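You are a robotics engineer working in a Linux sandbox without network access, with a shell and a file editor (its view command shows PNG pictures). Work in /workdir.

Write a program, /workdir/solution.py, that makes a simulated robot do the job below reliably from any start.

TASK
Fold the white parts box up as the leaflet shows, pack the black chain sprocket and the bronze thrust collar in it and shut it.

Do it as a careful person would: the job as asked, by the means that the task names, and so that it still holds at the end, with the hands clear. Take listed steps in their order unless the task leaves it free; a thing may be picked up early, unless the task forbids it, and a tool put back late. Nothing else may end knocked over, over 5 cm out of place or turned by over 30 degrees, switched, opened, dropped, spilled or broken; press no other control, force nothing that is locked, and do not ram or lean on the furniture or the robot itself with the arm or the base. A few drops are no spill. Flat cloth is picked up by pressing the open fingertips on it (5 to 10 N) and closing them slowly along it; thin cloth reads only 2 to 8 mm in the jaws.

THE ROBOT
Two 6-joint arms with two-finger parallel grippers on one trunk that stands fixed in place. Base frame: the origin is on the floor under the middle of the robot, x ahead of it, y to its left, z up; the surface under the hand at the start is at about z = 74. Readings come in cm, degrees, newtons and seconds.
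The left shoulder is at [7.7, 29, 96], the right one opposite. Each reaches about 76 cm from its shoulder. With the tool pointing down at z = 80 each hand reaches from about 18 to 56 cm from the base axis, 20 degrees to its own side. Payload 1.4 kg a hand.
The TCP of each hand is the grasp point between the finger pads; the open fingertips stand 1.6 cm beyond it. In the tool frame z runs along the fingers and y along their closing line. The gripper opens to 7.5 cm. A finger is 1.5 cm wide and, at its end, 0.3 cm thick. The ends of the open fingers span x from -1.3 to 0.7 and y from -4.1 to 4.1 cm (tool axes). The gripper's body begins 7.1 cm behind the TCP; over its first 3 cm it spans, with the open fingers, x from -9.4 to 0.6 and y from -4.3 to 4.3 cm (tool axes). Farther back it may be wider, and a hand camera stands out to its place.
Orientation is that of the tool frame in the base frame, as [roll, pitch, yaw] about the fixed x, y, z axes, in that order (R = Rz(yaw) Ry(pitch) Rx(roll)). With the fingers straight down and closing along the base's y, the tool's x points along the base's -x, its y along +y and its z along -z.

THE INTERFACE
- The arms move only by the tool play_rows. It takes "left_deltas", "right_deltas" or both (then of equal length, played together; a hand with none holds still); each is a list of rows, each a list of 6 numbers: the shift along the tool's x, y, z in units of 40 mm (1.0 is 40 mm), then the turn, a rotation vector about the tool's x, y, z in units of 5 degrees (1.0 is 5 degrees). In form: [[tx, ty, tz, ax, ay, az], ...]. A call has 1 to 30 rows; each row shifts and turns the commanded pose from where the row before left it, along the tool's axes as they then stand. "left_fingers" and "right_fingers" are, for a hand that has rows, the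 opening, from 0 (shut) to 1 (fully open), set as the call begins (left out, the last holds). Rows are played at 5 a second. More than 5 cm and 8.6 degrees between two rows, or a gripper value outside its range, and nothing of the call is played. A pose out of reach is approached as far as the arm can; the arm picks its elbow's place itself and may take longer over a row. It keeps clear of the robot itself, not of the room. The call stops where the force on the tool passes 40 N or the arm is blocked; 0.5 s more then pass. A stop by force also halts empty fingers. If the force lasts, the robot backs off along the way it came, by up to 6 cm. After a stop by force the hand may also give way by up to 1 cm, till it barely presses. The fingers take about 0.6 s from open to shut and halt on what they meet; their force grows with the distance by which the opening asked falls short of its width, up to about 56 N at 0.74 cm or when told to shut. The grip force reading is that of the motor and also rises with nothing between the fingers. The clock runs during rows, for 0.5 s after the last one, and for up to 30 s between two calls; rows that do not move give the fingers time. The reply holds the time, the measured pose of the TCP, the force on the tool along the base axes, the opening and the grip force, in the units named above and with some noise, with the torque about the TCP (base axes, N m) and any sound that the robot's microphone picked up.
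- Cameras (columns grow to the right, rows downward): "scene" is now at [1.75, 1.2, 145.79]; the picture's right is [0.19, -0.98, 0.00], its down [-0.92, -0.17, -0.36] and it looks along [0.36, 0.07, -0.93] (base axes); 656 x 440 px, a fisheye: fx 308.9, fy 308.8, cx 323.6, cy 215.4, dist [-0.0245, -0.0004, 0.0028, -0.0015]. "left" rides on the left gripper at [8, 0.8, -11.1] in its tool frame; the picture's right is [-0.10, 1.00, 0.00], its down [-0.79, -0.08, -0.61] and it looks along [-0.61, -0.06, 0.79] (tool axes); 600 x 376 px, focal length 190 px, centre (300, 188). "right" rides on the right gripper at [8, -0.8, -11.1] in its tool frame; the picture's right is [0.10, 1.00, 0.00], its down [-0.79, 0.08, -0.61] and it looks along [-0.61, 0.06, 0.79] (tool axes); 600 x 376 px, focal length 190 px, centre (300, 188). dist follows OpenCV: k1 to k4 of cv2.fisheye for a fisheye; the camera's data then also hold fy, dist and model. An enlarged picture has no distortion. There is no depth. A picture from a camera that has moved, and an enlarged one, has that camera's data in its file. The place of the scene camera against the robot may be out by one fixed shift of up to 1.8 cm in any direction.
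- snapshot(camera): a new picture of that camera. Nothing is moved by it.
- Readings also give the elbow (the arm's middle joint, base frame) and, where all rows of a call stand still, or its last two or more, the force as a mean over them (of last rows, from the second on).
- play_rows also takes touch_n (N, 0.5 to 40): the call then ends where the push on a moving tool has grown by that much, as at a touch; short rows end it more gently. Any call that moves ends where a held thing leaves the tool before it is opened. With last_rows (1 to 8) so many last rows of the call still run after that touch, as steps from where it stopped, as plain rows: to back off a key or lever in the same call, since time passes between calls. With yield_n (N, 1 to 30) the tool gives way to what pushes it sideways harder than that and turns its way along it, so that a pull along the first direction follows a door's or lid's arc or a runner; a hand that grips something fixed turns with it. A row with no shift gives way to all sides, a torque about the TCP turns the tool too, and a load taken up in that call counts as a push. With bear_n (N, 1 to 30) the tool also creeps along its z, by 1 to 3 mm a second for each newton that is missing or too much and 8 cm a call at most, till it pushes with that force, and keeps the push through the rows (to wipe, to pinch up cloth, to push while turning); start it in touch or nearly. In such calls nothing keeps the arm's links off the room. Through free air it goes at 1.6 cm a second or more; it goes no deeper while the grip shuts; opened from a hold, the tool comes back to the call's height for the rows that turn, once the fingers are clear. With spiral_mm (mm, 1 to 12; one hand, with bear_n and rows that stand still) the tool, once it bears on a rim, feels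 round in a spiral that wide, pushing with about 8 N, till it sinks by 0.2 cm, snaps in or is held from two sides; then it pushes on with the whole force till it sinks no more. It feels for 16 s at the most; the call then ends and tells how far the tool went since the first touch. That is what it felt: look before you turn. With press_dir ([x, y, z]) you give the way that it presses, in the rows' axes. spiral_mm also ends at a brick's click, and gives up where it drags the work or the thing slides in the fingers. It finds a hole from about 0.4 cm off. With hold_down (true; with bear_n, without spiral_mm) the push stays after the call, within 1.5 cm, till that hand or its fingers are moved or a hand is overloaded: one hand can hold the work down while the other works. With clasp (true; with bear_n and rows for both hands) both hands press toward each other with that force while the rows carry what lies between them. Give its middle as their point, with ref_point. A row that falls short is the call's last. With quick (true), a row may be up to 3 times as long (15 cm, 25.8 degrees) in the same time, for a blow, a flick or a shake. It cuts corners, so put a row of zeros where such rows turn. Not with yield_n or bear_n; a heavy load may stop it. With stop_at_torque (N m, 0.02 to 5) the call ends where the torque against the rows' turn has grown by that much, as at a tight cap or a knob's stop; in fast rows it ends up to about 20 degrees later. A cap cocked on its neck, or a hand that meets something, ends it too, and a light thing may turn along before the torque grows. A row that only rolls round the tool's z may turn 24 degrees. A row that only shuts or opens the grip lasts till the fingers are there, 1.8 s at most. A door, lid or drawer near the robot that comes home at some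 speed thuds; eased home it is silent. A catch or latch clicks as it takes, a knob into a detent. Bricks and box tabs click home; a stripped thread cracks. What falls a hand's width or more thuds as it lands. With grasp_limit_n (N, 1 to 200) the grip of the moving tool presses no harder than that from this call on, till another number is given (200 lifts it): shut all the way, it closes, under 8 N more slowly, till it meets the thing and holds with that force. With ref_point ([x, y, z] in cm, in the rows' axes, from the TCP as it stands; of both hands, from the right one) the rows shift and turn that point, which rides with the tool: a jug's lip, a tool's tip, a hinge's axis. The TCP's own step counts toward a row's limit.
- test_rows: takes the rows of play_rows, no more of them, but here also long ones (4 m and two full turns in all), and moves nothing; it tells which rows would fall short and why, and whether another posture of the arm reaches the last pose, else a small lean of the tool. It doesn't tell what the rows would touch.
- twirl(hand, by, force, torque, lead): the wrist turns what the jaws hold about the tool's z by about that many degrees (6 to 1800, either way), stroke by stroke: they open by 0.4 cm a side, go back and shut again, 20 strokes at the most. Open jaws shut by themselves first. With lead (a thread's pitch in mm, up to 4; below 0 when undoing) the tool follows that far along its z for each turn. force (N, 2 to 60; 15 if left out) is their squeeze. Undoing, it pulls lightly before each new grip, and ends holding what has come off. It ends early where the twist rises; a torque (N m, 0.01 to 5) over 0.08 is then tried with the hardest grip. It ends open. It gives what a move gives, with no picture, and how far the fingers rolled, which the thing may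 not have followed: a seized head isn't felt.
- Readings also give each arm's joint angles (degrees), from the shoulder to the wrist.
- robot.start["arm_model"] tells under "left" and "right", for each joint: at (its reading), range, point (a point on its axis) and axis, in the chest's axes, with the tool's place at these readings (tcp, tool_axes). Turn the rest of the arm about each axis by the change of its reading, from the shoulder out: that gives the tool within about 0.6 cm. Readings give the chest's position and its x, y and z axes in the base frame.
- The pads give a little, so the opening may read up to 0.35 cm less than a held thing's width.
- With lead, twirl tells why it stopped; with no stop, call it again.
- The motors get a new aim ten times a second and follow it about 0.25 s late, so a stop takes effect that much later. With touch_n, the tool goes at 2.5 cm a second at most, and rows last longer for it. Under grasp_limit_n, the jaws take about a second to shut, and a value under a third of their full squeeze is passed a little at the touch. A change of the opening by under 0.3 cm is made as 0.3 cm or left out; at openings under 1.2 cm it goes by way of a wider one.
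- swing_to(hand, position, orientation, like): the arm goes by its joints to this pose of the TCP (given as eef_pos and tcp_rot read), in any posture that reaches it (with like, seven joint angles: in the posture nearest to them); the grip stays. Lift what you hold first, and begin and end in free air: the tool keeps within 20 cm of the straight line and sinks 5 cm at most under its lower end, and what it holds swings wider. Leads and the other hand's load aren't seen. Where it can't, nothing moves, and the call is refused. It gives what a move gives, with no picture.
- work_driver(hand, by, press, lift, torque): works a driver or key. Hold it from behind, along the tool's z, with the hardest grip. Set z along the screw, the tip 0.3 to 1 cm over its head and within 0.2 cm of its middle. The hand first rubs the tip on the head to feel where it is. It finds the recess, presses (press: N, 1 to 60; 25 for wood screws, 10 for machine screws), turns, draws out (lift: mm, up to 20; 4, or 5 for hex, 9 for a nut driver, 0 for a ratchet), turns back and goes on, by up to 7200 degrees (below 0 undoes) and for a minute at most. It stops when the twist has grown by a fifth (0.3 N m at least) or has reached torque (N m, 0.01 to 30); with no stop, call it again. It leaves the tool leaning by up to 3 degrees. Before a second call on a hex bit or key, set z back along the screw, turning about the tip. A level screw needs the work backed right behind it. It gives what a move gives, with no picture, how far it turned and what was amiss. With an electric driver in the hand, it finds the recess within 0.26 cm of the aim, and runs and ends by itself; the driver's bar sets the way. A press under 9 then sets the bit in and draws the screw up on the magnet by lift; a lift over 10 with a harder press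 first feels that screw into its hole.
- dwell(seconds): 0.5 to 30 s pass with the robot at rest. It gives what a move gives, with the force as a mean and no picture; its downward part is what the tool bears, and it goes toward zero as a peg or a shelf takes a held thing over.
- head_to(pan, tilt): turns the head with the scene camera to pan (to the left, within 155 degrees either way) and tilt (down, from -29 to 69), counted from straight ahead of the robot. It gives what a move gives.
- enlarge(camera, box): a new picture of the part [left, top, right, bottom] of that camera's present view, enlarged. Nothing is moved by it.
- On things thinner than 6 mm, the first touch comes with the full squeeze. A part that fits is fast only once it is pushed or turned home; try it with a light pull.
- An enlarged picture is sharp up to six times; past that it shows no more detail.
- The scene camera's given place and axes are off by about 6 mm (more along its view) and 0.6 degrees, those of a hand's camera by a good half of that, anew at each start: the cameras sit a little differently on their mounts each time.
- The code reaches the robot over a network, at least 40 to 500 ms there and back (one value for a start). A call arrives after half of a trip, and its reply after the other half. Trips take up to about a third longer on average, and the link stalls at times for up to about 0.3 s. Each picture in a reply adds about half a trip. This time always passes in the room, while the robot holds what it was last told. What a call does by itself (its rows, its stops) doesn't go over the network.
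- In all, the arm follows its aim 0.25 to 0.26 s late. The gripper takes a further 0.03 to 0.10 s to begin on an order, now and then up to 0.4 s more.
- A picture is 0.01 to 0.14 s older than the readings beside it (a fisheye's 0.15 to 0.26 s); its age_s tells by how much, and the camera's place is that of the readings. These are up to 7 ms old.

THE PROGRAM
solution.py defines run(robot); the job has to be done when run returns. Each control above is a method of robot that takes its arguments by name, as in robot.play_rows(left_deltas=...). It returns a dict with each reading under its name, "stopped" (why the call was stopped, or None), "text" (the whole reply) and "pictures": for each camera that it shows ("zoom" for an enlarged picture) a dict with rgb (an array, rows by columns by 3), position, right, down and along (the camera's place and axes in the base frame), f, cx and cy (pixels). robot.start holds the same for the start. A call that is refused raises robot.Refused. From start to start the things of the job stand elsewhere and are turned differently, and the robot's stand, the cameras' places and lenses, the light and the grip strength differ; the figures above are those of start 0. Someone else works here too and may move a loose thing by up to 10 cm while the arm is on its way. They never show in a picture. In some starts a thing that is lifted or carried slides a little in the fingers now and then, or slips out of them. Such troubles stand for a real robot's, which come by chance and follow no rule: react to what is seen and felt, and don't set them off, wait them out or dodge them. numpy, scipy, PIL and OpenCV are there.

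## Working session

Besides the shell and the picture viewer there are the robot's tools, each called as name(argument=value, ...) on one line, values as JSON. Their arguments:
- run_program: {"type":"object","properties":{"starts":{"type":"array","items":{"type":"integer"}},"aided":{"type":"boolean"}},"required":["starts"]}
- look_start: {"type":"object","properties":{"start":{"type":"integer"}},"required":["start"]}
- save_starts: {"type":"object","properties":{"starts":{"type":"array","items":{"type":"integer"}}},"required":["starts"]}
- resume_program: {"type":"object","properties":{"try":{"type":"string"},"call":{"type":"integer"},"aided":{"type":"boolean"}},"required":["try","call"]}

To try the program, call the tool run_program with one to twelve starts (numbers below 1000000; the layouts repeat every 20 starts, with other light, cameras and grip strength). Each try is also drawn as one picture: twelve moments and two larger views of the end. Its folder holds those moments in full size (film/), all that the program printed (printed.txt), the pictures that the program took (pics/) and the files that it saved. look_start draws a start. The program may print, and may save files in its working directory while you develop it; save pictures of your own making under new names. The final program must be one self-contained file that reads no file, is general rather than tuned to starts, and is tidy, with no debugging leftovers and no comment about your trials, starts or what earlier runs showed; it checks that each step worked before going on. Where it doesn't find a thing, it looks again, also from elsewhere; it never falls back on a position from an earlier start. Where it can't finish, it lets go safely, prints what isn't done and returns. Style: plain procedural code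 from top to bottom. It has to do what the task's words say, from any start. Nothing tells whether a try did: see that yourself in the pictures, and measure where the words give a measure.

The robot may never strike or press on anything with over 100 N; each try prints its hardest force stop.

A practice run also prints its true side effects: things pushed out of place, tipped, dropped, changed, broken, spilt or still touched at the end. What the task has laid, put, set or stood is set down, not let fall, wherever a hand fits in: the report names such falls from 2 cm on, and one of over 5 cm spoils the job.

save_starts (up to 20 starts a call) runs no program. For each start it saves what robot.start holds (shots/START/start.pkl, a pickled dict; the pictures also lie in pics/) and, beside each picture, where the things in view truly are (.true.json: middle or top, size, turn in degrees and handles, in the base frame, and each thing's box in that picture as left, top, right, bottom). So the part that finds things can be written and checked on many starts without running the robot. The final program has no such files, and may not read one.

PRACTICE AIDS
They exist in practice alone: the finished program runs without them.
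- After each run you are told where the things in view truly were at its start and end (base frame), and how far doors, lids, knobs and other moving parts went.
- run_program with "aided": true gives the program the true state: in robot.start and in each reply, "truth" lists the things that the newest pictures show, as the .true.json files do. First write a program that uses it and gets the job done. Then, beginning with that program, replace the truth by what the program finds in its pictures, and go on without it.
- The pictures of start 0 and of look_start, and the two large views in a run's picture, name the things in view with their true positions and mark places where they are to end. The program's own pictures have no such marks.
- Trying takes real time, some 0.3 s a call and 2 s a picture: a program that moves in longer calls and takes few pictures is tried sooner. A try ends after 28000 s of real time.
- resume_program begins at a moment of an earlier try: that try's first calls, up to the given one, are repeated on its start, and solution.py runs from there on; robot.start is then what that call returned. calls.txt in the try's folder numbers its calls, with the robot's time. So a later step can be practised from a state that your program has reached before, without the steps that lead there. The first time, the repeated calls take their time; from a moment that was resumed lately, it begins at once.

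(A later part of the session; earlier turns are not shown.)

```bash
cd /workdir && cat src/d_vision.py src/e_plan.py
```

```text
# ---------------------------------------------------------------- seeing the box

def make_view(name, picture):
    """A picture, its camera's data and the state of the arms as it was taken."""
    red, green, blue = np.moveaxis(picture["rgb"].astype(np.float32), 2, 0)
    return SimpleNamespace(
        name=name, rgb=picture["rgb"], dist=picture.get("dist"),
        white=cv2.GaussianBlur(np.maximum(np.minimum(green, blue) - 0.5 * red, 0), (0, 0), 0.6),
        f=np.array([picture["f"], picture.get("fy", picture["f"])]),
        centre=np.array([picture["cx"], picture["cy"]]) - 0.5,
        p=np.array(picture["position"], float),
        R=Rotation.from_matrix(np.array([picture[k] for k in ("right", "down", "along")]).T).as_matrix(),
        arms={arm.hand: (arm.q, arm.sent - arm.q, arm.opening) for arm in S.arms.values()})


def link_angles(arm, q, pull, x):
    """Where the links truly are when the motors read q and are pulled that far further."""
    return q + x[MOUNT[arm.hand]][:6] + sag(arm, q) - BACKLASH * np.clip(pull, -0.03, 0.03)


def turning(axes, pivots):
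    """Twists (turn, then shift of the origin) of rotations about these lines."""
    return np.c_[axes, np.cross(pivots, axes)]


def shifting(axes):
    return np.c_[0 * axes, axes]


def camera_pose(view, x):
    """The camera's true place and axes, and how each entry of the estimate would move it."""
    twists, mount = np.zeros((len(x), 6)), x[MOUNT[view.name]][-6:]
    if view.name == "scene":
        eye, axes, frame = view.p + mount[:3], matrix(mount[3:]) @ view.R, np.eye(3)
        twists[PLAY] = np.r_[shifting(frame) * 5, turning(frame, eye) * 0.05]
    else:
        arm, (q, pull, _) = S.arms[view.name], view.arms[view.name]
        _, _, p, R = forward(arm, q)
        points, joint_axes, tcp, frame = forward(arm, link_angles(arm, q, pull, x) + x[PLAY])
        eye = tcp + frame @ ((view.p - p) @ R + mount[:3])
        axes = frame @ matrix(mount[3:]) @ R.T @ view.R
        twists[PLAY] = twists[MOUNT[view.name]][:6] = turning(joint_axes, points)
    twists[MOUNT[view.name]][-6:] = np.r_[shifting(frame.T), turning(frame.T, eye)]
    return eye, axes, twists


def project(view, eye, axes, points):
    x, y, z = np.moveaxis((points - eye) @ axes, -1, 0)
    if view.dist is None:
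        scale = 1 / np.maximum(z, 0.1)
    else:
        r = np.maximum(np.hypot(x, y), 1e-9)
        t = np.arctan2(r, z)
        scale = t * np.polyval([*view.dist[::-1], 1], t * t) / r
    return np.stack([x * scale, y * scale], -1) * view.f + view.centre


def sample(image, pixels):
    return map_coordinates(image, [pixels[..., 1], pixels[..., 0]], order=1, mode="nearest")


def in_plain_view(view, x, eye, points, pixels):
    """Which points lie in the picture and are hidden by neither arm."""
    height, width = view.white.shape
    free = np.all((pixels > 4) & (pixels < [width - 5, height - 5]), -1) & ~behind_fingers(view, pixels)
    rays = (points - eye) / norm(points - eye)[..., None]
    for hand, (q, pull, opening) in view.arms.items():
        if hand != view.name:
            centres, radii = balls(S.arms[hand], link_angles(S.arms[hand], q, pull, x), opening)
            along = np.clip(rays @ (centres - eye).T, 0, norm(points - eye)[..., None])
            free &= np.all(norm(centres - eye) ** 2 - along ** 2 > (radii + 0.8) ** 2, -1)
    return free


def behind_fingers(view, pixels):
    """Which pixels of a hand's camera its own gripper may fill."""
    rows, across = pixels[..., 1], abs(pixels[..., 0] - 300)
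    if view.name == "scene":
        return np.zeros(rows.shape, bool)
    half_width = np.interp(rows, [150, 200, 240, 275, 376], [12, 38, 70, 125, 135])
    opening = view.arms[view.name][2]
    between = (rows < 238) & (across < 6.3 * opening - 8)
    return (rows > 150) & (across < half_width + 9 * opening) & ~between


def panels_on_rays(frames, eye, points, margin):
    """Whether another panel lies before, or behind, each rim point as seen from the eye."""
    before, behind = np.zeros((2, len(points)), bool)
    for k, (R, t) in enumerate(zip(*frames[:2])):
        start, rays = (eye - t) @ R, (points - eye) @ R
        reach = -start[2] / np.where(abs(rays[:, 2]) < 1e-6, 1e-6, rays[:, 2])
        outline = np.array(PANELS[NAMES[k]][3])
        sides = np.roll(outline, -1, axis=0) - outline
        outward = sides[:, ::-1] * [1, -1] / norm(sides)[:, None]
        beyond = (start + rays * reach[:, None])[:, :2] @ outward.T - (outline * outward).sum(1)
        hit = (beyond.max(1) < margin) & (EDGE_PANEL != k) & (reach > 0)
        before |= hit & (reach < 1)
        behind |= hit & (reach >= 1)
    return before, behind


def edges_in_view(view, x, doubtful=()):
    """The rims that should show as steps from white to dark, but for those that doubtful creases move."""
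    frames, (eye, axes, twists) = panel_frames(x), camera_pose(view, x)
    R = frames[0][EDGE_PANEL]
    points = np.einsum("nij,nj->ni", R, EDGE) + frames[1][EDGE_PANEL]
    outward, to_eye = np.einsum("nij,nj->ni", R, EDGE_OUT), (eye - points) / norm(eye - points)[:, None]
    face = R[:, :, 2] * np.sign(np.where(EDGE_FOLDED, (to_eye * R[:, :, 2]).sum(1), EDGE[:, 2]))[:, None]
    face_on, cut_on = (to_eye * face).sum(1), (to_eye * outward).sum(1)
    darkward = outward * face_on[:, None] - face * cut_on[:, None]
    rounded = points + 1.1 * HALF_CARD * darkward * (EDGE_FOLDED / norm(darkward))[:, None]
    pixels = project(view, eye, axes, points)
    slopes = np.stack([project(view, eye, axes, points + 0.01 * e) - pixels for e in np.eye(3)], -1) * 100
    along = np.einsum("nij,nj->ni", slopes, np.cross(face, outward))
    across = along[:, ::-1] * [1, -1] / (norm(along)[:, None] + 1e-9)
    across *= np.sign(np.einsum("ni,nij,nj->n", across, slopes, darkward))[:, None]
    gradient = np.einsum("ni,nij->nj", across, slopes)
    cut_width = -2 * HALF_CARD * (gradient * face).sum(1)
    beside = 2.5 * gradient / (norm(gradient)[:, None] ** 2 + 1e-9)
    hidden = panels_on_rays(frames, eye, rounded, 0.15)[0]
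    covered, backed = panels_on_rays(frames, eye, rounded + beside, 0.15)
    white = (face_on > 0.15) | panels_on_rays(frames, eye, points - beside, -0.15)[1]
    on_table = eye[0] + to_eye[:, 0] * (eye[2] - TABLE) / -np.maximum(to_eye[:, 2], 0.01) > S.table_edge + 2
    clear = ~hidden & ~covered & ~MOVES[:, [NAMES.index(name) for name in doubtful]].any(1)[EDGE_PANEL]
    lit = ~EDGE_FOLDED | (face[:, 2] > 0.5) | (points[:, 2] > TABLE + 5.4)
    outline = clear & (face_on > 0.15) & ~backed & on_table & lit
    seen = (outline | clear & white & (cut_width > 1.5) & ~EDGE_FOLDED) & ((points - eye) @ axes[:, 2] > 2)
    seen &= in_plain_view(view, x, eye, points, pixels)
    box = np.zeros_like(twists)
    box[:2], box[2:17] = shifting(np.eye(3)[:2]), turning(*frames[2:])
    wrench = np.c_[np.cross(points, gradient), gradient]
    jacobian = wrench @ (box - twists).T
    jacobian[:, CREASES] *= MOVES[EDGE_PANEL, 1:]
    return SimpleNamespace(seen=seen, outline=outline, points=points, outward=outward, pixels=pixels,
                           across=across, jacobian=jacobian)


def find_steps(view, pixels, across, reach):
    """The offset and height of the best step from white to dark within reach of each pixel."""
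    half = max(2, int(reach / 2))
    offsets = np.arange(-2 * reach - half, 2 * reach + half + 1) * 0.5
    line, along = pixels[:, None] + across[:, None] * offsets[:, None], across[:, None, ::-1] * [1, -1]
    profiles = np.mean([sample(view.white, line + k * along) for k in (-2, 0, 2)], 0)
    kernel = np.r_[np.ones(half), 0, -np.ones(half)] / half
    steps = np.lib.stride_tricks.sliding_window_view(profiles, len(kernel), axis=1) @ kernel
    offsets = offsets[half:-half]
    best = np.clip((steps * (1 - 0.3 * (offsets / reach) ** 2)).argmax(1), 1, len(offsets) - 2)
    low, peak, high = (steps[np.arange(len(best)), best + k] for k in (-1, 0, 1))
    return offsets[best] + np.clip(0.25 * (low - high) / np.minimum(low - 2 * peak + high, -1e-6), -0.5, 0.5), peak


def fit(view, x, prior, covariance, reaches, doubtful=()):
    """Moves the estimate x until the edges lie on the picture's. Also tells which of them do."""
    trust = np.linalg.inv(covariance)
    for reach in reaches:
        edges = edges_in_view(view, x, doubtful)
        offset, height = find_steps(view, edges.pixels, edges.across, reach)
        found = edges.seen & (height > max(8, 0.3 * np.percentile(np.r_[0, height[edges.seen]], 80)))
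        J, change = edges.jacobian, np.zeros(len(x))
        for scale in np.maximum(0.5, reach * 0.5 * 0.7 ** np.arange(5)):
            weight = 0.15 * found / (1 + ((offset - J @ change) / scale) ** 2) ** 2 / scale ** 2
            information = (J.T * weight) @ J + trust
            change = np.linalg.solve(information, (J.T * weight) @ offset + trust @ (prior - x))
        x = x + change
    return x, np.linalg.inv(information), edges.seen, found & (abs(offset - J @ change) < 1)


def start_estimate(x, y, yaw):
    hand = np.r_[np.radians([2, 2, 2, 2.5, 2.5, 2.5]), 0.35, 0.3, 0.4, np.radians([0.4] * 3)]
    S.x = np.r_[x, y, yaw, np.zeros(50)]
    S.cov = np.diag(np.r_[2, 2, 0.05, [0.002] * 14, hand, hand, [1.2] * 3, [0.012] * 3, [1] * 6] ** 2)


def loosen(slots, spread):
    """Makes the estimate that much less sure of these entries."""
    S.cov[slots, slots] += np.diag(np.broadcast_to(np.square(spread), np.shape(S.x[slots])))


def fingertip_pixel(view, expected):
    """The apex of the dark finger that points up the picture near this pixel, or None."""
    corner = np.round(expected).astype(int) - 16
    patch = view.rgb[corner[1]:corner[1] + 36, corner[0]:corner[0] + 33, 0].astype(np.float32)
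    patch = cv2.GaussianBlur(cv2.resize(patch, None, fx=4, fy=4, interpolation=cv2.INTER_CUBIC), (0, 0), 2)
    finger, ground = np.percentile(patch[-8:], 10), np.median(patch)
    labels = cv2.connectedComponents((patch < (finger + ground) / 2).astype(np.uint8))[1]
    rows, columns = np.nonzero(labels == labels[-1, patch[-1].argmin()])
    if ground < 1.6 * finger or rows.min() < 4 or np.sum(rows == rows.min() + 12) > 28:
        return None
    return corner + (np.array([columns[rows < rows.min() + 5].mean(), rows.min() - 0.5]) - 1.5) / 4


def fit_fingertips(view):
    """Places a hand's camera against its own fingertips."""
    arm, slots = S.arms[view.name], np.r_[MOUNT[view.name]][6:]
    _, _, p, R = forward(arm, link_angles(arm, *view.arms[arm.hand][:2], S.x) + S.x[PLAY])
    for side in (-1, 1):
        tip = p + R @ (APEX * [1, side, 1] + [0, side * arm.opening / 2, 0])
        expected, *moved = [project(view, *camera_pose(view, x)[:2], tip)
                            for x in [S.x, *(S.x + 1e-4 * np.eye(len(S.x))[slots])]]
        found = fingertip_pixel(view, expected)
        if found is not None:
            J = np.zeros((2, len(S.x)))
            J[:, slots] = (moved - expected).T / 1e-4
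            gain = S.cov @ J.T @ np.linalg.inv(J @ S.cov @ J.T + 0.4 ** 2 * np.eye(2))
            S.x, S.cov = S.x + gain @ (found - expected), S.cov - gain @ J @ S.cov


APEX = np.array([0.6, 0.15, 1.6])


def search_pose(view, x, shift, turn, step, doubtful=()):
    """Tries the box in all places this near to x; gives the one where its outline shows best."""
    edges, (eye, axes, _) = edges_in_view(view, x, doubtful), camera_pose(view, x)
    chosen = np.nonzero(edges.outline & ((EDGE_PANEL > 0) | (step < 0.6)))[0][::2]
    rim = edges.points[chosen] - [*x[:2], 0]
    outward = edges.outward[chosen] * np.where(EDGE_PANEL[chosen] > 0, 0.8 * step, 0.24)[:, None]
    rows, columns = np.indices(view.white.shape)
    light = np.pad(np.log(view.white + 5), 1, constant_values=np.nan)
    light[1:-1, 1:-1][behind_fingers(view, np.stack([columns, rows], -1))] = np.nan
    steps = np.arange(-(shift // step), shift // step + 1) * step
    places = np.stack(np.meshgrid(steps, steps, [0]), -1).reshape(-1, 1, 3)
    best, pose = -np.inf, x[POSE]
    for yaw in np.arange(-(turn // (3 * step)), turn // (3 * step) + 1) * 3 * step:
        sides = []
        for side in (-1.3, 1):
            points = (rim + side * outward) @ spin(2, np.radians(yaw)).T + places + [*x[:2], 0]
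            pixels = np.clip(project(view, eye, axes, points) + 1.5, 0, np.array(light.shape[::-1]) - 1).astype(int)
            sides.append(light[pixels[..., 1], pixels[..., 0]])
        score = np.nansum(np.clip(sides[0] - sides[1], -0.2, 0.4) - 0.1, 1) - 0.05 * norm(places[:, 0])
        if score.max() - 0.01 * abs(yaw) > best:
            best, pose = score.max() - 0.01 * abs(yaw), x[POSE] + places[score.argmax(), 0] + [0, 0, np.radians(yaw)]
    return np.r_[pose, x[3:]]


def search_angles(view, x, ranges):
    """Tries these creases at all angles in their ranges; gives the estimate where the edges show best."""
    grid = list(product(*[np.linspace(low, high, int((high - low) / 3) + 1) for low, high in ranges.values()]))
    trials, heights = np.tile(x, (len(grid), 1)), []
    trials[:, [SLOT[name] for name in ranges]] = np.radians(grid)
    for trial in trials:
        edges = edges_in_view(view, trial)
        offset, height = find_steps(view, edges.pixels[edges.seen], edges.across[edges.seen], 3)
        heights.append(height * np.exp(-(offset / 2.5) ** 2))
    full = 0.7 * np.percentile(np.concatenate(heights + [[15]]), 90)
    scores = [np.sum(np.clip(height / full, 0, 1) - 0.4) for height in heights]
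    return trials[np.argmax(scores - 1.5 * abs(trials - x).sum(1))]


def forget(slots, spread):
    S.cov[slots] = S.cov[:, slots] = 0
    loosen(slots, spread)


def match(view, creases, cov, roughly):
    """A new estimate that suits the picture, with the share of the edges that it finds."""
    x, prior, cov = S.x.copy(), S.x.copy(), cov.copy()
    if roughly:
        x = fit(view, search_pose(view, x, 6, 9, 0.75), prior, cov, (16, 12))[0]
    elif cov[0, 0] > 0.5:
        x = search_pose(view, x, min(5, 2 * cov[0, 0] ** 0.5), 100 * cov[2, 2] ** 0.5, 0.5, creases)
    x = fit(view, x, prior, cov, (9, 5, 3), creases)[0]
    for wall in dict.fromkeys(lineage(name)[-2] for name in creases):
        x = search_angles(view, x, {name: creases[name] for name in creases if wall in lineage(name)})
    for slot in map(SLOT.get, creases):
        prior[slot] = x[slot]
        cov[slot] = cov[:, slot] = 0
        cov[slot, slot] = 0.01
    x, cov, seen, good = fit(view, x, prior, cov, (4, 3, 2))
    return SimpleNamespace(x=x, cov=cov, good=good, share=good.sum() / max(seen.sum(), 50))


def see(view, creases, roughly=False):
    """Updates the estimate from a picture; creases gives ranges for those whose angles are in doubt."""
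    S.x[PLAY] = 0
    forget(PLAY, np.radians([0.1, 0.1, 0.1, 0.25, 0.25, 0.25]))
    loosen(CREASES, 0.02 * (S.x[CREASES] > 0.1))
    best = match(view, creases, S.cov, roughly)
    if best.share < 0.8:
        loosen(POSE, [1.5, 1.5, 0.07])
        best = max(best, match(view, creases, S.cov, roughly), key=lambda found: found.share)
    if best.share < (0.55 if angle("front") > 45 else 0.68):
        return False
    S.x, S.cov, S.good, S.share = best.x, best.cov, best.good, best.share
    return True


# ---------------------------------------------------------------- placing the box within the arms' reach

def room_gap(points):
    """Distance from the robot's own base plate, from the leaflet and from the higher bench at the table's end."""
    x, y, z = np.moveaxis(points, -1, 0)
    plate = np.stack([x - 17, z - 86.5], -1)
    plate = norm(np.maximum(plate, 0)) + np.minimum(plate.max(-1), 0)
    along, behind, up = np.moveaxis((points - S.leaflet.foot) @ S.leaflet.axes, -1, 0)
    leaflet = np.max([-behind, abs(along) - S.leaflet.half_width, up - 32], 0) - 0.7
    return np.min([plate, leaflet, np.max([S.table_edge + 26 - x, y - S.table_end - 3, z - 100], 0)], 0)


def parts_gap(points):
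    """Distance from the parts that lie on the table."""
    gaps = [norm(points - [*place, TABLE]) - 2.8 for place in S.parts]
    return np.min(gaps + [np.full(points.shape[:-1], 99)], 0)


def blank_rims(boxes):
    """Points along the blank's edges with the box in each of these places."""
    turns, shifts = panel_frames(np.r_[0, 0, 0, S.x[3:]])[:2]
    rim = (np.einsum("nij,nj->ni", turns[EDGE_PANEL], EDGE) + shifts[EDGE_PANEL])[::8]
    return (spin(2, boxes[:, None, 2]) @ rim[..., None])[..., 0] + np.c_[boxes[:, :2], 0 * boxes[:, 0]][:, None]


def margins(way, boxes):
    """How easily (1 is enough) the arms take a way's poses with the box in each of these places."""
    turn, shift = spin(2, boxes[:, None, 2]), np.c_[boxes[:, :2], np.full(len(boxes), TABLE)][:, None]
    aims = []
    for arm, poses, _ in way.poses:
        points, R = map(np.array, zip(*poses))
        aims.append(aims_for(arm, (turn @ points[..., None])[..., 0] + shift, turn @ R))
    margin = np.min([slack(arm, q).min(1) / 4 for (arm, _, _), q in zip(way.poses, aims)], 0)
    for group in np.array_split(np.nonzero(margin > 0)[0], len(boxes) // 100 + 1):
        if not len(group):
            continue
        bodies = [balls(arm, q[group], opening) for (arm, _, opening), q in zip(way.poses, aims)]
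        gaps = [(np.minimum(room_gap(centres), parts_gap(centres)) - radii).min((1, 2)) for centres, radii in bodies]
        if len(bodies) == 2:
            (a, radii), (b, _) = bodies
            gaps.append((norm(a[:, :, :, None] - b[:, :, None]) - radii[:, None] - radii).min((1, 2, 3)) - 4.5)
        margin[group] = np.minimum(margin[group], np.min(gaps, 0))
    return margin


def blank_margins(boxes):
    """How well (1 is enough) the blank lies on the table and clear of other things in these places."""
    points = blank_rims(boxes)
    height = points[..., 2] - TABLE
    under_plate = np.where(height < 4, 5, 1) * (points[..., 0] < 25)
    gaps = np.minimum(room_gap(points + under_plate[..., None] * [1, 0, 0]), parts_gap(points) - 1.2 - 0.9 * height)
    spine = spin(2, boxes[:, None, 2])[..., :2, :2] @ np.array(mirrored([(6, -14), (6, 24)]))[..., None]
    on_table = spine[..., 0] + boxes[:, None, :2] - [S.table_edge, S.table_end]
    return np.minimum(gaps.min(1), on_table.min((1, 2)))


SLIP = 0.2  # how much farther pressing fingertips go than the blank under them


def walls_up():
    return [s for s in (-1, 1) if angle(("side", s)) > 60]


def ways_to_shift():
    """Holds for moving the box: on a side wall or, while there is none, on its floor."""
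    holds = [(np.array([s * 8, 0, 3.2]), pointing(heading)) for s in walls_up() for heading in (90, 270)]
    holds = holds or [(np.array([0, 0, 0.3]), pointing(heading)) for heading in (0, 90, 180, 270)]
    return [SimpleNamespace(arm=arm, hold=(point, R), ready=(np.r_[point[:2], 9], R),
                            poses=[(arm, [(point, R), (np.r_[point[:2], 9], R)], 6)])
            for arm in S.arms.values() for point, R in holds]


def drag(way, goal):
    """Slides the flat blank there under the open fingertips."""
    shift, press = np.r_[goal[:2] - S.x[:2], 0], 9
    touch_down(way.arm, way.hold, press)
    way.arm.force = 0.6 * press * shift / max(norm(shift), 3) - [0, 0, press]
    S.x[POSE] += (1 + SLIP) * shift
    move(way.arm, [way.hold])
    move(way.arm, [way.hold], force=[0, 0, -press], rows=2)
    move(way.arm, [(way.hold[0] + [0, 0, 0.3], way.hold[1])], force=[0, 0, 0], rows=2)
    S.x[POSE] -= SLIP * shift
    forget(POSE, [2.2, 2.2, 0.1])


def carry(way, goal):
    """Slides and turns the box there by a side wall."""
    move(way.arm, [way.hold], opening=5)
    move(way.arm, [way.hold], opening=0, rows=4, grasp_limit_n=45)
    if way.arm.opening > 1:
        raise Failed("the side wall isn't in the fingers")
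    S.x[POSE] = goal
    move(way.arm, [way.hold], turn_speed=20)
    move(way.arm, [way.hold], opening=4, rows=2)
    forget(POSE, [1.2, 1.2, 0.07])


def station(ways):
    """The best of these ways to do a step, after moving the box to where there is a good one."""
    for least in (1, 0.7, 0.5, 0.4, 0.3, 0.2):
        here = S.x[None, POSE]
        ease = [margins(way, here)[0] for way in ways]
        if min(max(ease), blank_margins(here)[0] + 1.5) > least or angle("back") > 40:
            return ways[np.argmax(ease)]
        yaws = S.x[2] + np.radians(np.arange(-48, 49, 8) if walls_up() else 0)
        boxes = np.stack(np.meshgrid(np.arange(26, 47, 1.5), np.arange(-12, 36, 3.0), yaws), -1).reshape(-1, 3)
        boxes = boxes[(blank_margins(boxes) > 0.7) & (blank_margins((boxes + here) / 2) > min(0, *blank_margins(here)))]
        holds = ways_to_shift()
        ends = boxes + (0 if walls_up() else SLIP) * (boxes - here)
        reach = np.array([np.minimum(margins(hold, ends), margins(hold, here)) for hold in holds])
        suited = reach.max(0) > 0.7
        if not suited.any():
            break
        score = 100 * suited - 0.025 * norm(boxes[:, :2] - here[:, :2]) - abs(boxes[:, 2] - here[:, 2])
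        for step, weight in zip([ways] + S.next_steps, (1, 0.5, 0.5, 0.5, 0.5)):
            ease = np.max([margins(way, boxes[suited]) for way in step], 0)
            score[suited] += weight * np.clip(ease, -10 * (step is ways), 2.5)
            suited[suited] = ease > 1.5
        hold = holds[reach[:, score.argmax()].argmax()]
        travel(hold.arm, *hold.ready, OPEN)
        look(hold.arm)
        (carry if walls_up() else drag)(hold, boxes[score.argmax()])
        move(hold.arm, [hold.ready])
        look(hold.arm)
    raise Failed("the box can't be brought within reach")


def arrive(ways):
    """The way to do a step, with its hand over its place and the box seen from there."""
    for least in (0.45, 0.25, 0):
        last = S.way if S.doubt and any(way is S.way for way in ways) else None
        S.way = way = last or station(ways)
        travel(way.arm, *way.ready, OPEN)
        look(way.arm)
        if margins(way, S.x[None, POSE])[0] > least or angle("back") > 40:
            return way
    raise Failed("the box doesn't stay within reach")
```

```bash
cd /workdir && cat src/f_look.py src/g_fold.py
```

```text
# ---------------------------------------------------------------- looking about

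HEAD_POSES = ((10, 62), (-10, 55), (30, 68))  # pan and tilt


def picture(camera):
    return make_view(camera, S.robot.snapshot(camera=camera)["pictures"][camera])


def overview(pan, tilt):
    """A picture of the table from the head, with both arms out of the way."""
    for arm in S.arms.values():
        park(arm)
    read(S.robot.head_to(pan=pan, tilt=tilt))
    return picture("scene")


def from_above(view, xs, ys, height=0):
    """The picture's colours on a level grid over the table, the grid, and where it is in view."""
    points = np.stack(np.meshgrid(xs, ys, TABLE + height, indexing="ij"), -1)[:, :, 0]
    eye, axes, _ = camera_pose(view, S.x)
    pixels = project(view, eye, axes, points)
    colours = cv2.remap(view.rgb, pixels.astype(np.float32), None, cv2.INTER_LINEAR) + 5.0
    return colours, points[..., :2], in_plain_view(view, S.x, eye, points, pixels)


def largest(mask):
    mask = cv2.morphologyEx(mask.astype(np.uint8), cv2.MORPH_OPEN, np.ones((3, 3)))
    _, labels, stats, _ = cv2.connectedComponentsWithStats(mask, connectivity=4)
    if len(stats) < 2:
        raise Failed("the table and the leaflet aren't seen")
    return labels == 1 + stats[1:, cv2.CC_STAT_AREA].argmax()


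def survey(view):
    """Finds the table's near and right edges and the leaflet's foot, by their tints beside the blank's."""
    colours, grid, _ = from_above(view, np.arange(8, 85, 0.5), np.arange(-55, 65, 0.5))
    warmth = colours[..., 0] / colours[..., 2]
    warmth /= np.median(warmth[norm(grid - S.x[:2]) < 7])
    wood = largest(warmth > 1.3)
    S.table_edge = np.percentile(grid[wood.argmax(0), 0, 0][wood.sum(0) > 40], 30)
    S.table_end = np.median(grid[0, wood.argmax(1), 1][wood.sum(1) > 40])
    hull = cv2.convexHull(grid[largest((warmth < 0.87) & (grid[..., 0] > S.table_edge + 10))].astype(np.float32))
    corners = cv2.approxPolyDP(hull, 1.2, True)[:, 0]
    sides = np.roll(corners, -1, axis=0) - corners
    k = np.argmin(sides[:, 1] + corners[:, 0] + sides[:, 0] / 2)
    S.leaflet = SimpleNamespace(foot=np.r_[corners[k] + sides[k] / 2, TABLE], half_width=norm(sides[k]) / 2 + 2,
                                axes=spin(2, np.arctan2(sides[k, 1], sides[k, 0])) @ spin(0, np.radians(-20)))


def find_discs(view, xs, ys, least=0.22):
    """The places of round, dark things of the parts' size on the table, the plainest first."""
    colours, grid, free = from_above(view, xs, ys, 0.5)
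    light = np.log(colours)
    across, along = np.meshgrid(*[np.arange(-4.5, 4.6, xs[1] - xs[0])] * 2)
    radius, sector = np.hypot(across, along), np.arctan2(across, along) // (np.pi / 4) % 8

    def mean(image, zone):
        return cv2.filter2D(image, -1, zone / zone.sum(), borderType=cv2.BORDER_REPLICATE)

    inside = [mean(light, (abs(radius - 1.9) < 0.6) & (sector == k)) for k in range(8)]
    around = [mean(light, (abs(radius - 3.4) < 0.6) & (sector == k)) for k in range(8)]
    contrast = np.sort(np.minimum(np.subtract(around, inside), 1), 0)
    score = (contrast[:2].mean(0) + contrast.mean(0)).max(-1) / 2 * (mean(free * 1.0, radius < 3.2) > 0.9)
    places = []
    while score.max() > least and len(places) < 3:
        best = grid.reshape(-1, 2)[score.argmax()]
        weight = np.maximum(score - 0.8 * score.max(), 0) * (norm(grid - best) < 2)
        places.append((grid * weight[..., None]).sum((0, 1)) / weight.sum())
        score[norm(grid - best) < 5] = 0
    return places


def find_box(shift, turn):
    """Finds the box from the head, up to so many cm and degrees from where it is thought to be."""
    for pan, tilt in HEAD_POSES:
        view, before = overview(pan, tilt), S.x.copy()
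        S.x = search_pose(view, S.x, shift, turn, 1.4, S.doubt)
        forget(POSE, [2, 2, 0.08])
        if see(view, S.doubt):
            S.doubt, S.way = {name: (angle(name) - 15, angle(name) + 15) for name in S.doubt}, None
            return view
        S.x = before
    raise Failed("the box isn't found")


def find_parts(count):
    """Finds up to so many parts on the table from the head, and lists the darker one first."""
    S.parts = []
    for pan, tilt in HEAD_POSES * (count > 0):
        view = overview(pan, tilt)
        places = find_discs(view, np.arange(S.table_edge, 75, 0.4), np.arange(S.table_end, 55, 0.4))
        places = [place for place in places if room_gap(np.r_[place, TABLE]) > 1 and norm(place - S.x[:2]) > 9][:count]
        places.sort(key=lambda place: from_above(view, *(place[:, None] + np.arange(-2, 2.1)))[0][..., 0].mean())
        S.parts = max(S.parts, places, key=len)
        if len(places) == count:
            return


def look(arm):
    """Finds the box and the angles of the creases in doubt in a new picture of this hand's camera."""
    if not see(picture(arm.hand), S.doubt):
        raise Failed("the box isn't seen")
    S.doubt = {}


def calibrate(arm):
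    """Learns how a hand and its camera are off their readings, by looking at the blank in several ways."""
    side, found = -arm.sign, 0
    middle = np.array([31, side * np.clip(side * S.x[1], -2, 28), TABLE + 10])
    for shift, turn, lean, towards in (([0, 3, 3], 0, 0, 0), ([3, 6, 0], -70, 15, 180), ([-1, 0, 0], 15, 20, 90),
                                       ([-2, 5, -2], -80, 15, 0)):
        glide(arm, aims_for(arm, middle + np.multiply(shift, [1, side, 1]),
                            pointing(180 + side * turn, lean, side * towards)), opening=OPEN)
        view = picture(arm.hand)
        fit_fingertips(view)
        found += see(view, {}, roughly=found < 2)
    park(arm)
    if found < 2:
        raise Failed(f"the {arm.hand} hand's camera doesn't make out the blank")


def get_ready(robot):
    """Parks the arms and finds the things on the table."""
    S.robot, S.arms = robot, {hand: make_arm(robot.start, hand) for hand in HANDS}
    S.safe_height, S.next_steps, S.parts, S.doubt, S.way, S.heard = 8, [], [], {}, None, ""
    S.table_edge, S.table_end, S.leaflet = 10, -100, SimpleNamespace(foot=0, axes=np.eye(3), half_width=0)
    read(robot.start)
    start_estimate(38, 15, 0)
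    for arm in S.arms.values():
        swing(arm, parked(arm, 0))
    survey(find_box(22, 180))
    find_parts(2)
    if len(S.parts) < 2:
        raise Failed("a part isn't found")


# ---------------------------------------------------------------- folding flaps that lie on the table

KEPT = 0.59  # the share of a bend that a crease keeps when it has been held for some seconds
HOLD_ROWS = 22
MOST_LEAN = 42
PINCH_LEAN = -12


def arc(start, end, step=5.5):
    return np.linspace(start, end, int(abs(end - start) / step) + 2)


def expect(name, degrees):
    """Notes about where a crease should now rest, and that the box may have shifted."""
    S.x[SLOT[name]] = np.radians(degrees)
    loosen(POSE, [0.75, 0.75, 0.03])


def leaning(work, lean):
    """The tool with its fingers closing across the crease and its top leaning inwards."""
    return pointing(work.heading, lean, np.degrees(np.arctan2(-work.out[1], -work.out[0])))


def slope(work, degrees):
    return work.out * np.cos(np.radians(degrees)) + [0, 0, np.sin(np.radians(degrees))]


def pinned(work, inside, lean, opening, up=0):
    """The pose with the inner fingertip on the card, that far inside the crease."""
    point = work.origin - inside * work.out + [0, 0, 2 * HALF_CARD + up]
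    return point + slope(work, lean) * opening / 2, leaning(work, lean)


def on_flap(work, radius, degrees):
    """The pose with the fingers along the flap."""
    return work.origin + [0, 0, HALF_CARD] + radius * slope(work, degrees), leaning(work, degrees - 90)


def ways_to_fold(name, low_only=False):
    """Each hand and heading that might work across this flap's crease."""
    _, at, out, outline = PANELS[name]
    ways, out = [], np.array([*out, 0.0])
    for arm in S.arms.values():
        for heading in (90, 270) if out[0] else (0, 180):
            along = [0, 22 * (name[0] == "wing"), 0] + 3.2 * (name == "flap") * pointing(heading)[:, 0]
            work = SimpleNamespace(arm=arm, name=name, heading=heading, out=out, origin=along + [*at, 0],
                                   length=((np.array(outline) - at) @ out[:2]).max())
            poses = [pinned(work, 1, -7, OPEN), pinned(work, 2, -3, OPEN, 10), pinned(work, 1, MOST_LEAN, 6.5)]
            if not low_only:
                poses += [on_flap(work, r, 90 + PINCH_LEAN) for r in (2, 8)] + [pinned(work, 4.4, 32, 1.5)]
                poses += [on_flap(work, 2.5, 90 + MOST_LEAN), round_edge(work, 22)[0]]
            work.poses, work.ready = [(arm, poses, 6)], poses[1]
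            ways.append(work)
    return ways


def pin(work, inside, lean, force):
    """Sets the open fingers across the flap and presses the inner one on the card."""
    move(work.arm, [pinned(work, inside, lean, OPEN, up) for up in (6, 1)], opening=OPEN)
    move(work.arm, [pinned(work, inside, lean, OPEN, -0.3)], speed=2, force=[0, 0, -4], rows=4)
    move(work.arm, [pinned(work, inside, lean, OPEN)], force=[0, 0, -force], rows=6)


def unpin(work, inside, lean):
    move(work.arm, [pinned(work, inside, max(lean - 6, -2), OPEN)], opening=OPEN, force=[0, 0, -4], rows=3)
    move(work.arm, [pinned(work, inside, 15, OPEN, 4)], force=[0, 0, 0])
    expect(work.name, 25)


def pick_up(work, tilt):
    """Spans a flat flap with the fingertips, one in its crease and one at its edge, and tips it up."""
    arm, span, away = work.arm, work.length - 0.6, work.origin - to_box(work.arm.base, DOWN)[0]
    far = work.out @ away / norm(away)  # under load the tool tips towards the robot
    lean = np.interp(angle(work.name), [0, 15], [tilt - 4.6 + 0.7 * far, -1])
    with suppress(Failed):
        pin(work, OPEN - 0.55 - work.length, lean, 23 + 3 * far)
        move(arm, [pinned(work, 0.55 + 0.15 * far, lean, span + 0.52)], rows=5, opening=span)
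        for goal, turn_speed in ((4, 7), (MOST_LEAN, 20)):
            if arm.opening > span + 0.07:
                poses, lean = [pinned(work, 0.5, x, span + 0.42 - x / 60) for x in arc(lean, goal)[1:]], goal
                move(arm, poses, turn_speed=turn_speed, force=[0, 0, goal / 10 - 21 - 3 * far])
        if lean == MOST_LEAN:
            move(arm, poses[-1:], force=[0, 0, -13], rows=HOLD_ROWS)
    unpin(work, 0.8, lean)


def prise(work, most):
    """Pins the blank with one fingertip and levers a low flap up with the other, at most to this angle."""
    arm, reach = work.arm, work.length * np.cos(np.radians(angle(work.name)))
    inside = OPEN - 0.55 - reach
    pin(work, inside, -1, 22)
    narrowest = np.cos(np.radians([MOST_LEAN, most - MOST_LEAN])) @ [inside, work.length]
    move(arm, [pinned(work, inside, -1, OPEN - 0.55)], rows=4, opening=narrowest, grasp_limit_n=10)
    gap = max(arm.opening, work.length + 0.5)
    poses = [pinned(work, gap - reach, x, gap - x / 60) for x in arc(4, MOST_LEAN)]
    move(arm, poses[:1], turn_speed=7, force=[0, 0, np.clip(arm.felt[2] - 22, -3, 5) - 22])
    move(arm, poses, force=[0, 0, arm.force[2] + 4])
    move(arm, poses[-1:], force=[0, 0, -14], rows=HOLD_ROWS)
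    unpin(work, gap - reach, MOST_LEAN)


def round_edge(work, degrees):
    """The pose with the fingers round the edge of a flap at this angle, their opening and their depth."""
    R, edge = leaning(work, PINCH_LEAN), on_flap(work, work.length, degrees)[0]
    depth = np.clip(edge[2] - 1, 1, 2.3)
    gap = depth * np.tan(np.radians(90 + PINCH_LEAN - degrees)) + 0.4
    return (edge + depth * R[:, 2] - slope(work, PINCH_LEAN) * gap / 2, R), gap + 2, depth


def bend(work, top):
    """Pinches a raised flap by its edge and bends it that far. Tells whether the fingers got hold of it."""
    (tips, R), opening, depth = round_edge(work, angle(work.name))
    arm, radius = work.arm, work.length - depth
    move(arm, [(tips - (depth + 2) * R[:, 2], R), (tips, R)], opening=opening)
    move(arm, [(tips, R)], opening=0, rows=4, grasp_limit_n=20)
    if arm.opening > 1:
        move(arm, [(tips, R)], opening=opening, rows=2)
        move(arm, [(tips - (depth + 2) * R[:, 2], R)])
        return False
    move(arm, [on_flap(work, radius, x) for x in arc(90 + PINCH_LEAN, top)], force=[0, 0, -4], opening=0, grasp_limit_n=45)
    move(arm, [on_flap(work, radius, top)], rows=HOLD_ROWS)
    move(arm, [on_flap(work, radius, x) for x in arc(top, 90 + PINCH_LEAN)], force=[0, 0, 0])
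    move(arm, [on_flap(work, radius, 90 + PINCH_LEAN)], opening=4, rows=2)
    move(arm, [on_flap(work, work.length + 1, 90 + PINCH_LEAN)])
    expect(work.name, KEPT * top)
    return True


def press_over(work, top):
    """Pins the blank with one fingertip, closes the other over a standing flap and holds it bent."""
    arm = work.arm
    inside = min(OPEN - 0.8 - work.length * np.cos(np.radians(angle(work.name))), 4.5)
    pin(work, inside, 0, 16)
    for degrees, lean, rows in ((90, 15, 3), (122, 32, 3), (top, 32, 30), (122, 32, 3), (70, 10, 3)):
        a, b = np.radians([degrees, lean])
        gap = inside * np.cos(b) + work.length * np.cos(a - b)
        if degrees > 90 + lean:
            gap = (inside * np.sin(a) + HALF_CARD * (1 + np.cos(a))) / np.sin(a - b)
        move(arm, [pinned(work, inside, lean, gap)], opening=gap - 0.2, rows=rows, grasp_limit_n=30)
    move(arm, [pinned(work, inside, 10, gap, 0.5), pinned(work, inside, 0, gap, 6)], force=[0, 0, 0])
    expect(work.name, KEPT * top)


def fold_flap(ways, least, most=172):
    """Raises a flap off the table and overbends it, at most so far, until it stays at no less than this angle."""
    name, top, too_low = ways[0].name, None, 38
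    for tilt in (0, 1.5, -1.5, 3) * 4:
        work = arrive(ways)
        start = angle(name)
        if start > least:
            return
        S.doubt = {name: (0, 120)}
        if start < 13:
            pick_up(work, tilt)
        elif start < too_low:
            prise(work, most)
        elif start < 56:
            too_low = too_low if bend(work, min(most, 90 + MOST_LEAN)) else 56
        else:
            top = min(top + (least + 5 - start) / KEPT if top else (least + 5) / KEPT, most)
            press_over(work, top)
    raise Failed(f"the {name} won't stay up")
```

```bash
cd /workdir && cat src/h_two.py src/k_pack.py
```

```text
# ---------------------------------------------------------------- folding with one hand while the other holds the blank

def on_panel(name, point, angles):
    """A point of the flat blank and its panel's axes, in the box frame, with creases at these angles."""
    x = np.r_[0, 0, 0, S.x[3:]]
    for crease, degrees in angles.items():
        x[SLOT[crease]] = np.radians(degrees)
    turn, shift = (frames[NAMES.index(name)] for frames in panel_frames(x)[:2])
    return turn @ point + shift - [0, 0, TABLE], turn


def on_blank(v, lean):
    """Poses that press on the flat blank at v, leaning towards +v."""
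    return [(np.array([0, v, 2 * HALF_CARD]) + 2 * pointing(x)[:, 0], pointing(x, lean, 90)) for x in (0, 180)]


def at_front(heading, v=-6.9, height=6.1, u=0):
    """The pose that presses on the rolled wall, with the backs of the fingers nearly level."""
    return np.array([u, v, height]), pointing(heading, 38, heading + 180)


def over(pose):
    """The pose drawn back along the fingers until they clear the walls."""
    point, R = pose
    return point - R[:, 2] * (8 - point[2]) / -R[2, 2], R


def hold_blank(way):
    holder = other(way.arm)
    travel(holder, *over(way.hold), 0, alone=False)
    touch_down(holder, way.hold, 12)


def release_blank(way):
    move(other(way.arm), [(way.hold[0] + [0, 0, 0.5], way.hold[1])], force=[0, 0, 0], rows=2)
    move(other(way.arm), [over(way.hold)])
    park(other(way.arm))


EAR_START = 32  # closing the open fingers at this angle takes a straight ear along
EAR_END = 147
EAR_LEAST = {-1: 78, 1: 81}  # front and back; a back ear that stands out farther jams the back wall


def on_ear(work, degrees, up=0):
    """The pose with the fingers astride the ear's top edge."""
    _, s, t = work.name
    point, turn = on_panel(work.name, [s * (11.3 + up), t * 11.1, 0], {work.name: degrees, ("side", s): 82 + up})
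    x, z = np.array([0, work.facing, 0]), np.array([-s, 0, 0])
    return point, turn @ np.c_[x, np.cross(z, x), z]


def ways_to_turn(ear, holds):
    """Each way to turn an ear while the other hand takes one of these holds."""
    ways = []
    for arm, facing, hold in product(S.arms.values(), (-1, 1), holds):
        way = SimpleNamespace(arm=arm, name=ear, facing=facing, hold=hold)
        held, free = [on_ear(way, x) for x in (EAR_START, 90, EAR_END)], [on_ear(way, x, 6) for x in (EAR_START, 90)]
        way.poses, way.ready = [(arm, held + free, 3.5), (other(arm), [hold] * 3 + [over(hold)] * 2, 0)], free[0]
        ways.append(way)
    return ways


def fold_ear(ways):
    """Turns an ear in by its top edge and overbends it until it stays nearly square to its wall."""
    name, rest = ways[0].name, KEPT * EAR_END
    for _ in range(4):
        way = arrive(ways)
        arm = way.arm
        if angle(name) > EAR_LEAST[name[2]]:
            return
        start = max(angle(name), EAR_START)
        S.doubt = {name: (0, 115)}
        hold_blank(way)
        move(arm, [on_ear(way, start, up) for up in (6, 3, 0)], opening=OPEN if start < 60 else 4)
        move(arm, [on_ear(way, start)], opening=0, rows=4, grasp_limit_n=20)
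        move(arm, [on_ear(way, x) for x in arc(start, EAR_END, 7.5)], turn_speed=40, rows=(EAR_END - start) // 7.5 + 27)
        move(arm, [on_ear(way, x) for x in arc(EAR_END, rest, 7.5)], turn_speed=40)
        move(arm, [on_ear(way, rest)], opening=3.5, rows=2)
        move(arm, [on_ear(way, rest, 6)])
        release_blank(way)
        expect(name, rest)
    raise Failed(f"the {name} won't stay in")


def mend_ears(_):
    """Turns the back ears in again where they have opened."""
    for ear in (("ear", s, 1) for s in (-1, 1)):
        if angle(ear) < EAR_LEAST[1]:
            fold_ear(ways_to_turn(ear, [at_front(x) for x in (70, 90, 110)]))


# The roll (the sum of the angles of the wall top's two creases), the tool's lean, its opening and its push.
ROLL_PATH = ((45, -40, 5, 0), (70, -40, 5.6, 1.5), (95, -35, 6, 3), (115, -28, 5.8, 4), (130, -20, 5.2, 5),
             (140, -14, 4.6, 5), (150, -8, 3.6, 5))
PLATE = np.array([-8, 0, -6])  # where the gripper's base meets a wall that stands between the fingers


def rocked(way, lean, roll):
    """The tool across the front wall, tipped along it so that its base comes to lie over the wall's top."""
    return leaning(way, lean) @ spin(1, np.radians(np.interp(roll, [45, 140], [0, 24])))


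def behind(way, front, roll, lean=-40, opening=0):
    """The pose with the inner fingertip behind the inner wall, or under its end while that is low."""
    lead = np.interp(roll, [0, 18, 45, 100], [0, 9, 9, 0])
    edge = on_panel("inner", [way.side * np.interp(front, [0, 70], [0, 5.6]), -19.2, -HALF_CARD],
                    {"front": front, "top": roll / 2 - lead, "inner": roll / 2 + lead})[0]
    downward = -slope(way, max(front + roll, 103 + lean))
    point = edge + downward * min(2, (edge[2] - 0.4) / max(-downward[2], 0.01))
    return point + slope(way, lean) * (opening / 2 + 0.25 * (front + roll < 140)), rocked(way, lean, roll)


def astride(way, up=0):
    """The pose with the fingers astride the rolled wall and the gripper's base on its top."""
    return np.array([5.6 * way.side, -7.33, 2.3 + up]), rocked(way, 0, 180)


def on_ears(height):
    """The pose with the backs of the fingers across both back ears."""
    return at_front(270, 5.6, height)


def ways_to_roll():
    ways = []
    for arm, side in product(S.arms.values(), (-1, 1)):
        way = SimpleNamespace(arm=arm, heading=90 - 90 * side, out=np.array([0, -1.0, 0]), side=side)
        way.ready = np.array([0, -15, 10]), leaning(way, -15)
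        poses = [way.ready, behind(way, 0, 18), behind(way, 45, 30), astride(way), astride(way, 6.5)]
        poses += [behind(way, 90, *state[:3]) for state in ROLL_PATH[::2]]
        way.poses = [(arm, poses, 3.5), (other(arm), [on_ears(9.5)] + [on_ears(5.4)] * (len(poses) - 1), 6)]
        ways.append(way)
    return ways


def hold_sides(holder):
    """Presses on both back ears and draws them together, which stands the side walls upright."""
    travel(holder, *on_ears(9.5), OPEN, alone=False)
    look(holder)
    touch_down(holder, on_ears(6.3), 6)
    for opening, height in ((6.7, 6), (5.9, 5.7), (5.2, 5.4)):
        move(holder, [on_ears(height)], opening=opening, force=[0, 0, -12], rows=4)


def raise_front(way):
    """Gets the inner fingertip behind the inner wall and lifts the front wall by it."""
    arm, front, roll = way.arm, angle("front"), angle("top") + angle("inner")
    opening = 6 * (front > 35)
    point, R = behind(way, front, roll, opening=opening)
    move(arm, [(point + [0, -4, 5], R)], opening=opening, rows=6)
    move(arm, [(point + [0, -2.5, 0.3], R), (point, R)], speed=6)
    states = [(x, roll + (x - front) / 5) for x in arc(front, 70, 12)]
    move(arm, [behind(way, *state, opening=opening) for state in states], speed=5)
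    for wider in (2.5, 5) * (not opening):
        move(arm, [behind(way, *states[-1], opening=wider)], opening=wider)


def snap_tabs(way):
    """Bears on the wall's top and pinches the wall again and again till the tabs drop in. Tells whether they did."""
    arm, (point, R) = way.arm, astride(way)
    top, S.heard = (point + R @ (PLATE - TIP), R), ""
    move(arm, [astride(way, 0.3)], opening=0, rows=8, force=[0, 0, -3], grasp_limit_n=15)
    for push, squeeze in ((15, 20), (22, 20), (22, 30), (26, 20), (26, 45), (29, 30), (29, 45)):
        for opening in (0, 1.5):
            move(arm, [top], PLATE, 1, rows=5, force=[0, 0, -push], opening=opening, grasp_limit_n=squeeze)
        if "click" in S.heard:
            break
    move(arm, [top], PLATE, rows=3, force=[0, 0, 0])
    return "click" in S.heard


def roll_front(ways):
    """Raises the front wall and rolls the inner wall down over the ears until its tabs click."""
    way = arrive(ways)
    arm, holder = way.arm, other(way.arm)
    path = [state for state in ROLL_PATH if state[0] > angle("top") + angle("inner")]
    hold_sides(holder)
    S.doubt = {"front": (0, 92), "inner": (0, 130)}
    raise_front(way)
    for roll, lean, opening, push in path:
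        move(arm, [behind(way, 90, roll, lean, opening)], speed=3, rows=3, force=[0, 0, -push], opening=opening)
    home = snap_tabs(way)
    move(arm, [astride(way)], opening=3, rows=3)
    for roll, lean, opening, _ in ROLL_PATH[:1:-1] * (not home):
        move(arm, [behind(way, 90, roll, lean, opening)], opening=opening)
    move(arm, [astride(way, 7)])
    move(holder, [on_ears(5.6)], force=[0, 0, 0], rows=2)
    move(holder, [on_ears(9.5)])
    park(holder)
    if not home:
        expect("front", 52)
        S.x[[SLOT["top"], SLOT["inner"]]] = np.radians([35, 72])
        raise Failed("the tabs haven't clicked")
    for name in (("side", -1), ("side", 1), ("ear", -1, -1), ("ear", 1, -1)):
        S.x[SLOT[name]] = np.pi / 2
    S.x[[SLOT["top"], SLOT["inner"]]] = np.radians([80, 100])
    S.doubt = {("ear", s, 1): (60, 100) for s in (-1, 1)}
    expect("front", 90)


# ---------------------------------------------------------------- handling the parts

HUB_GRIP = 0.5  # the fingertips' height for taking a part by its hub, just over its flange


def grips(arm, places):
    """The least leaning way to hold a part that suits all these places: a tool orientation for each."""
    points = np.array([[[*place, TABLE + height] for place in places] for height in (HUB_GRIP, 9)])
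    back = [np.degrees(np.arctan2(*(arm.base[:2] - place)[::-1])) for place in places]
    for lean in sorted(range(-15, 46, 5), key=abs):
        for turn in (0, 20, -20, 45, -45, 70, -70):
            R = np.array([pointing(x + turn, lean, x + turn) for x in back])
            q = aims_for(arm, points, np.stack([R, R]))
            centres, radii = balls(arm, q, OPEN)
            if slack(arm, q).min() > 5 and (room_gap(centres) - radii).min() > 1.2:
                return R
    raise Failed("a part is out of reach")


def steer(arm, point, R, **options):
    """Goes to a pose and makes up for most of what the arm misses it by. Gives the point aimed at."""
    move(arm, [(point, R)], **options)
    miss = where(arm) - point
    if norm(miss) > 0.3:
        point = point - 0.6 * miss
        move(arm, [(point, R)])
    return point


def take(arm, k, R):
    """Looks at a part from near by, takes it by its hub and lifts it a little."""
    travel(arm, *to_box(np.r_[S.parts[k], TABLE + 9], R), OPEN)
    for height in (6, 2.5):
        places = find_discs(picture(arm.hand), *(S.parts[k][:, None] + np.arange(-9, 9, 0.2)))
        places = [place for place in places if norm(place - S.parts[k]) < 4]
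        if not places:
            raise Failed("a part isn't where it was")
        S.parts[k] = places[0]
        point, turn = to_box(np.r_[places[0], TABLE + height], R)
        move(arm, [(point, turn)], speed=6)
    point = steer(arm, point - [0, 0, 1.55], turn, speed=4)
    move(arm, [(point, turn)], opening=0, rows=4, grasp_limit_n=15)
    if arm.opening > 3.5:  # a fingertip has met the flange
        move(arm, [(point + [0, 0, 0.5], turn)], opening=arm.opening + 0.8, rows=3)
        move(arm, [(point + [0, 0, 0.5], turn)], opening=0, rows=4, grasp_limit_n=15)
    move(arm, [(point, turn)], opening=max(arm.opening + 0.7, 3.6), rows=2)
    move(arm, [(point - [0, 0, 0.5], turn)], speed=2, force=[0, 0, -3], rows=3)
    move(arm, [(point - [0, 0, 0.5], turn)], opening=0, rows=4, grasp_limit_n=50)
    arm.loaded = True
    convey(arm, [(point + [0, 0, 1], turn)], speed=4, force=[0, 0, 0])


def convey(arm, poses, **options):
    """Moves the part in the fingers. It may shift in them, but not leave them."""
    for pose in poses:
        try:
            move(arm, [pose], **options)
        except Failed as trouble:
            if "left the tool" not in str(trouble) or arm.opening < 2:
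                raise
            move(arm, [pose], **options)
        if arm.opening < 2:
            raise Failed("the part isn't in the fingers")


def set_down(arm, point, R):
    """Lowers the part in the fingers until it bears on what lies at this point, and lets go."""
    convey(arm, [(point + [0, 0, 2], R)], speed=6)
    point = steer(arm, point + [0, 0, 1.6], R) - [0, 0, 1.6 - HUB_GRIP]
    convey(arm, [(point, R)], speed=1.5, force=[0, 0, -4], rows=6)
    move(arm, [(point, R)], force=[0, 0, 0], opening=arm.opening + 1.2, rows=3)
    arm.loaded = False
    move(arm, [(point + [0, 0, 8.5], R)])


def put_aside():
    """Moves the parts to the right, off the blank's way and within easy reach."""
    arm, rim = S.arms["right"], blank_rims(S.x[None, POSE])[0, :, :2]
    xs, ys = np.arange(S.table_edge + 6, 52), np.arange(max(S.table_end + 6, -33), -10)
    spots = np.stack(np.meshgrid(xs, ys), -1).reshape(-1, 2)
    spots = spots[(abs(norm(spots - arm.base[:2]) - 34) < 11) & (room_gap(np.insert(spots, 2, TABLE, 1)) > 9)
                  & (norm(spots[:, None] - rim).min(1) > 6)]
    for k in np.argsort([place[1] for place in S.parts]):
        place, free = S.parts[k], spots[norm(spots - S.parts[k - 1]) > 9]
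        worth = norm(free - [33, 10]) - 0.15 * norm(free - place)
        upright = grips(arm, [place])[0, 2, 2] < -0.999
        if len(free) and not (upright and norm(place - [33, 10]) > worth.max() - 3):
            spot = free[worth.argmax()]
            start, end = grips(arm, [place, spot])
            take(arm, k, start)
            convey(arm, [to_box(np.r_[S.parts[k], TABLE + 2.7], start), to_box(np.r_[spot, TABLE + 2.7], end)], speed=12)
            set_down(arm, *to_box(np.r_[spot, TABLE], end))
            S.parts[k] = spot


def ways_to_pack():
    """The two parts side by side on the floor, set in with the fingers closing across the box."""
    ways = []
    for R in map(pointing, (90, 270)):
        spots = [np.array([u, 0, 2 * HALF_CARD]) + ahead * R[:, 0] for u, ahead in ((-2.9, 0.3), (2.9, 2.4))]
        poses = [(spot + [0, 0, up], R) for spot in spots for up in (HUB_GRIP, 9)]
        ways.append(SimpleNamespace(arm=S.arms["right"], spots=spots, R=R, ready=(np.array([0, 0, 10]), R),
                                    poses=[(S.arms["right"], poses, 4.5)]))
    return ways


def parts_inside(arm):
    """Where, in the box frame, this hand's camera sees parts on the box's floor."""
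    places = find_discs(picture(arm.hand), *(S.x[:2, None] + np.arange(-10, 10, 0.2)), 0.45)
    places = [to_box(np.r_[place, TABLE], DOWN)[0] for place in places]
    return [place for place in places if abs(place).max() < 6]


def pack(ways):
    """Sets the parts into the box, one by one, until both are seen in it."""
    for _ in range(4):
        way = arrive(ways)
        arm, inside = way.arm, parts_inside(way.arm)
        if len(inside) >= 2:
            S.parts = []
            return
        if len(S.parts) != 2 - len(inside):
            find_parts(2 - len(inside))
        if not S.parts:
            raise Failed("a part isn't found")
        spot = max(way.spots, key=lambda spot: sum(norm(spot - place) for place in inside))
        R = grips(arm, S.parts[:1])[0]
        take(arm, 0, R)
        convey(arm, [to_box(np.r_[S.parts[0], TABLE + 7.8], R), (spot + [0, 0, 7.5], way.R)], speed=14, turn_speed=40)
        set_down(arm, spot, way.R)
        del S.parts[0]
    raise Failed("the parts aren't seen in the box")
```

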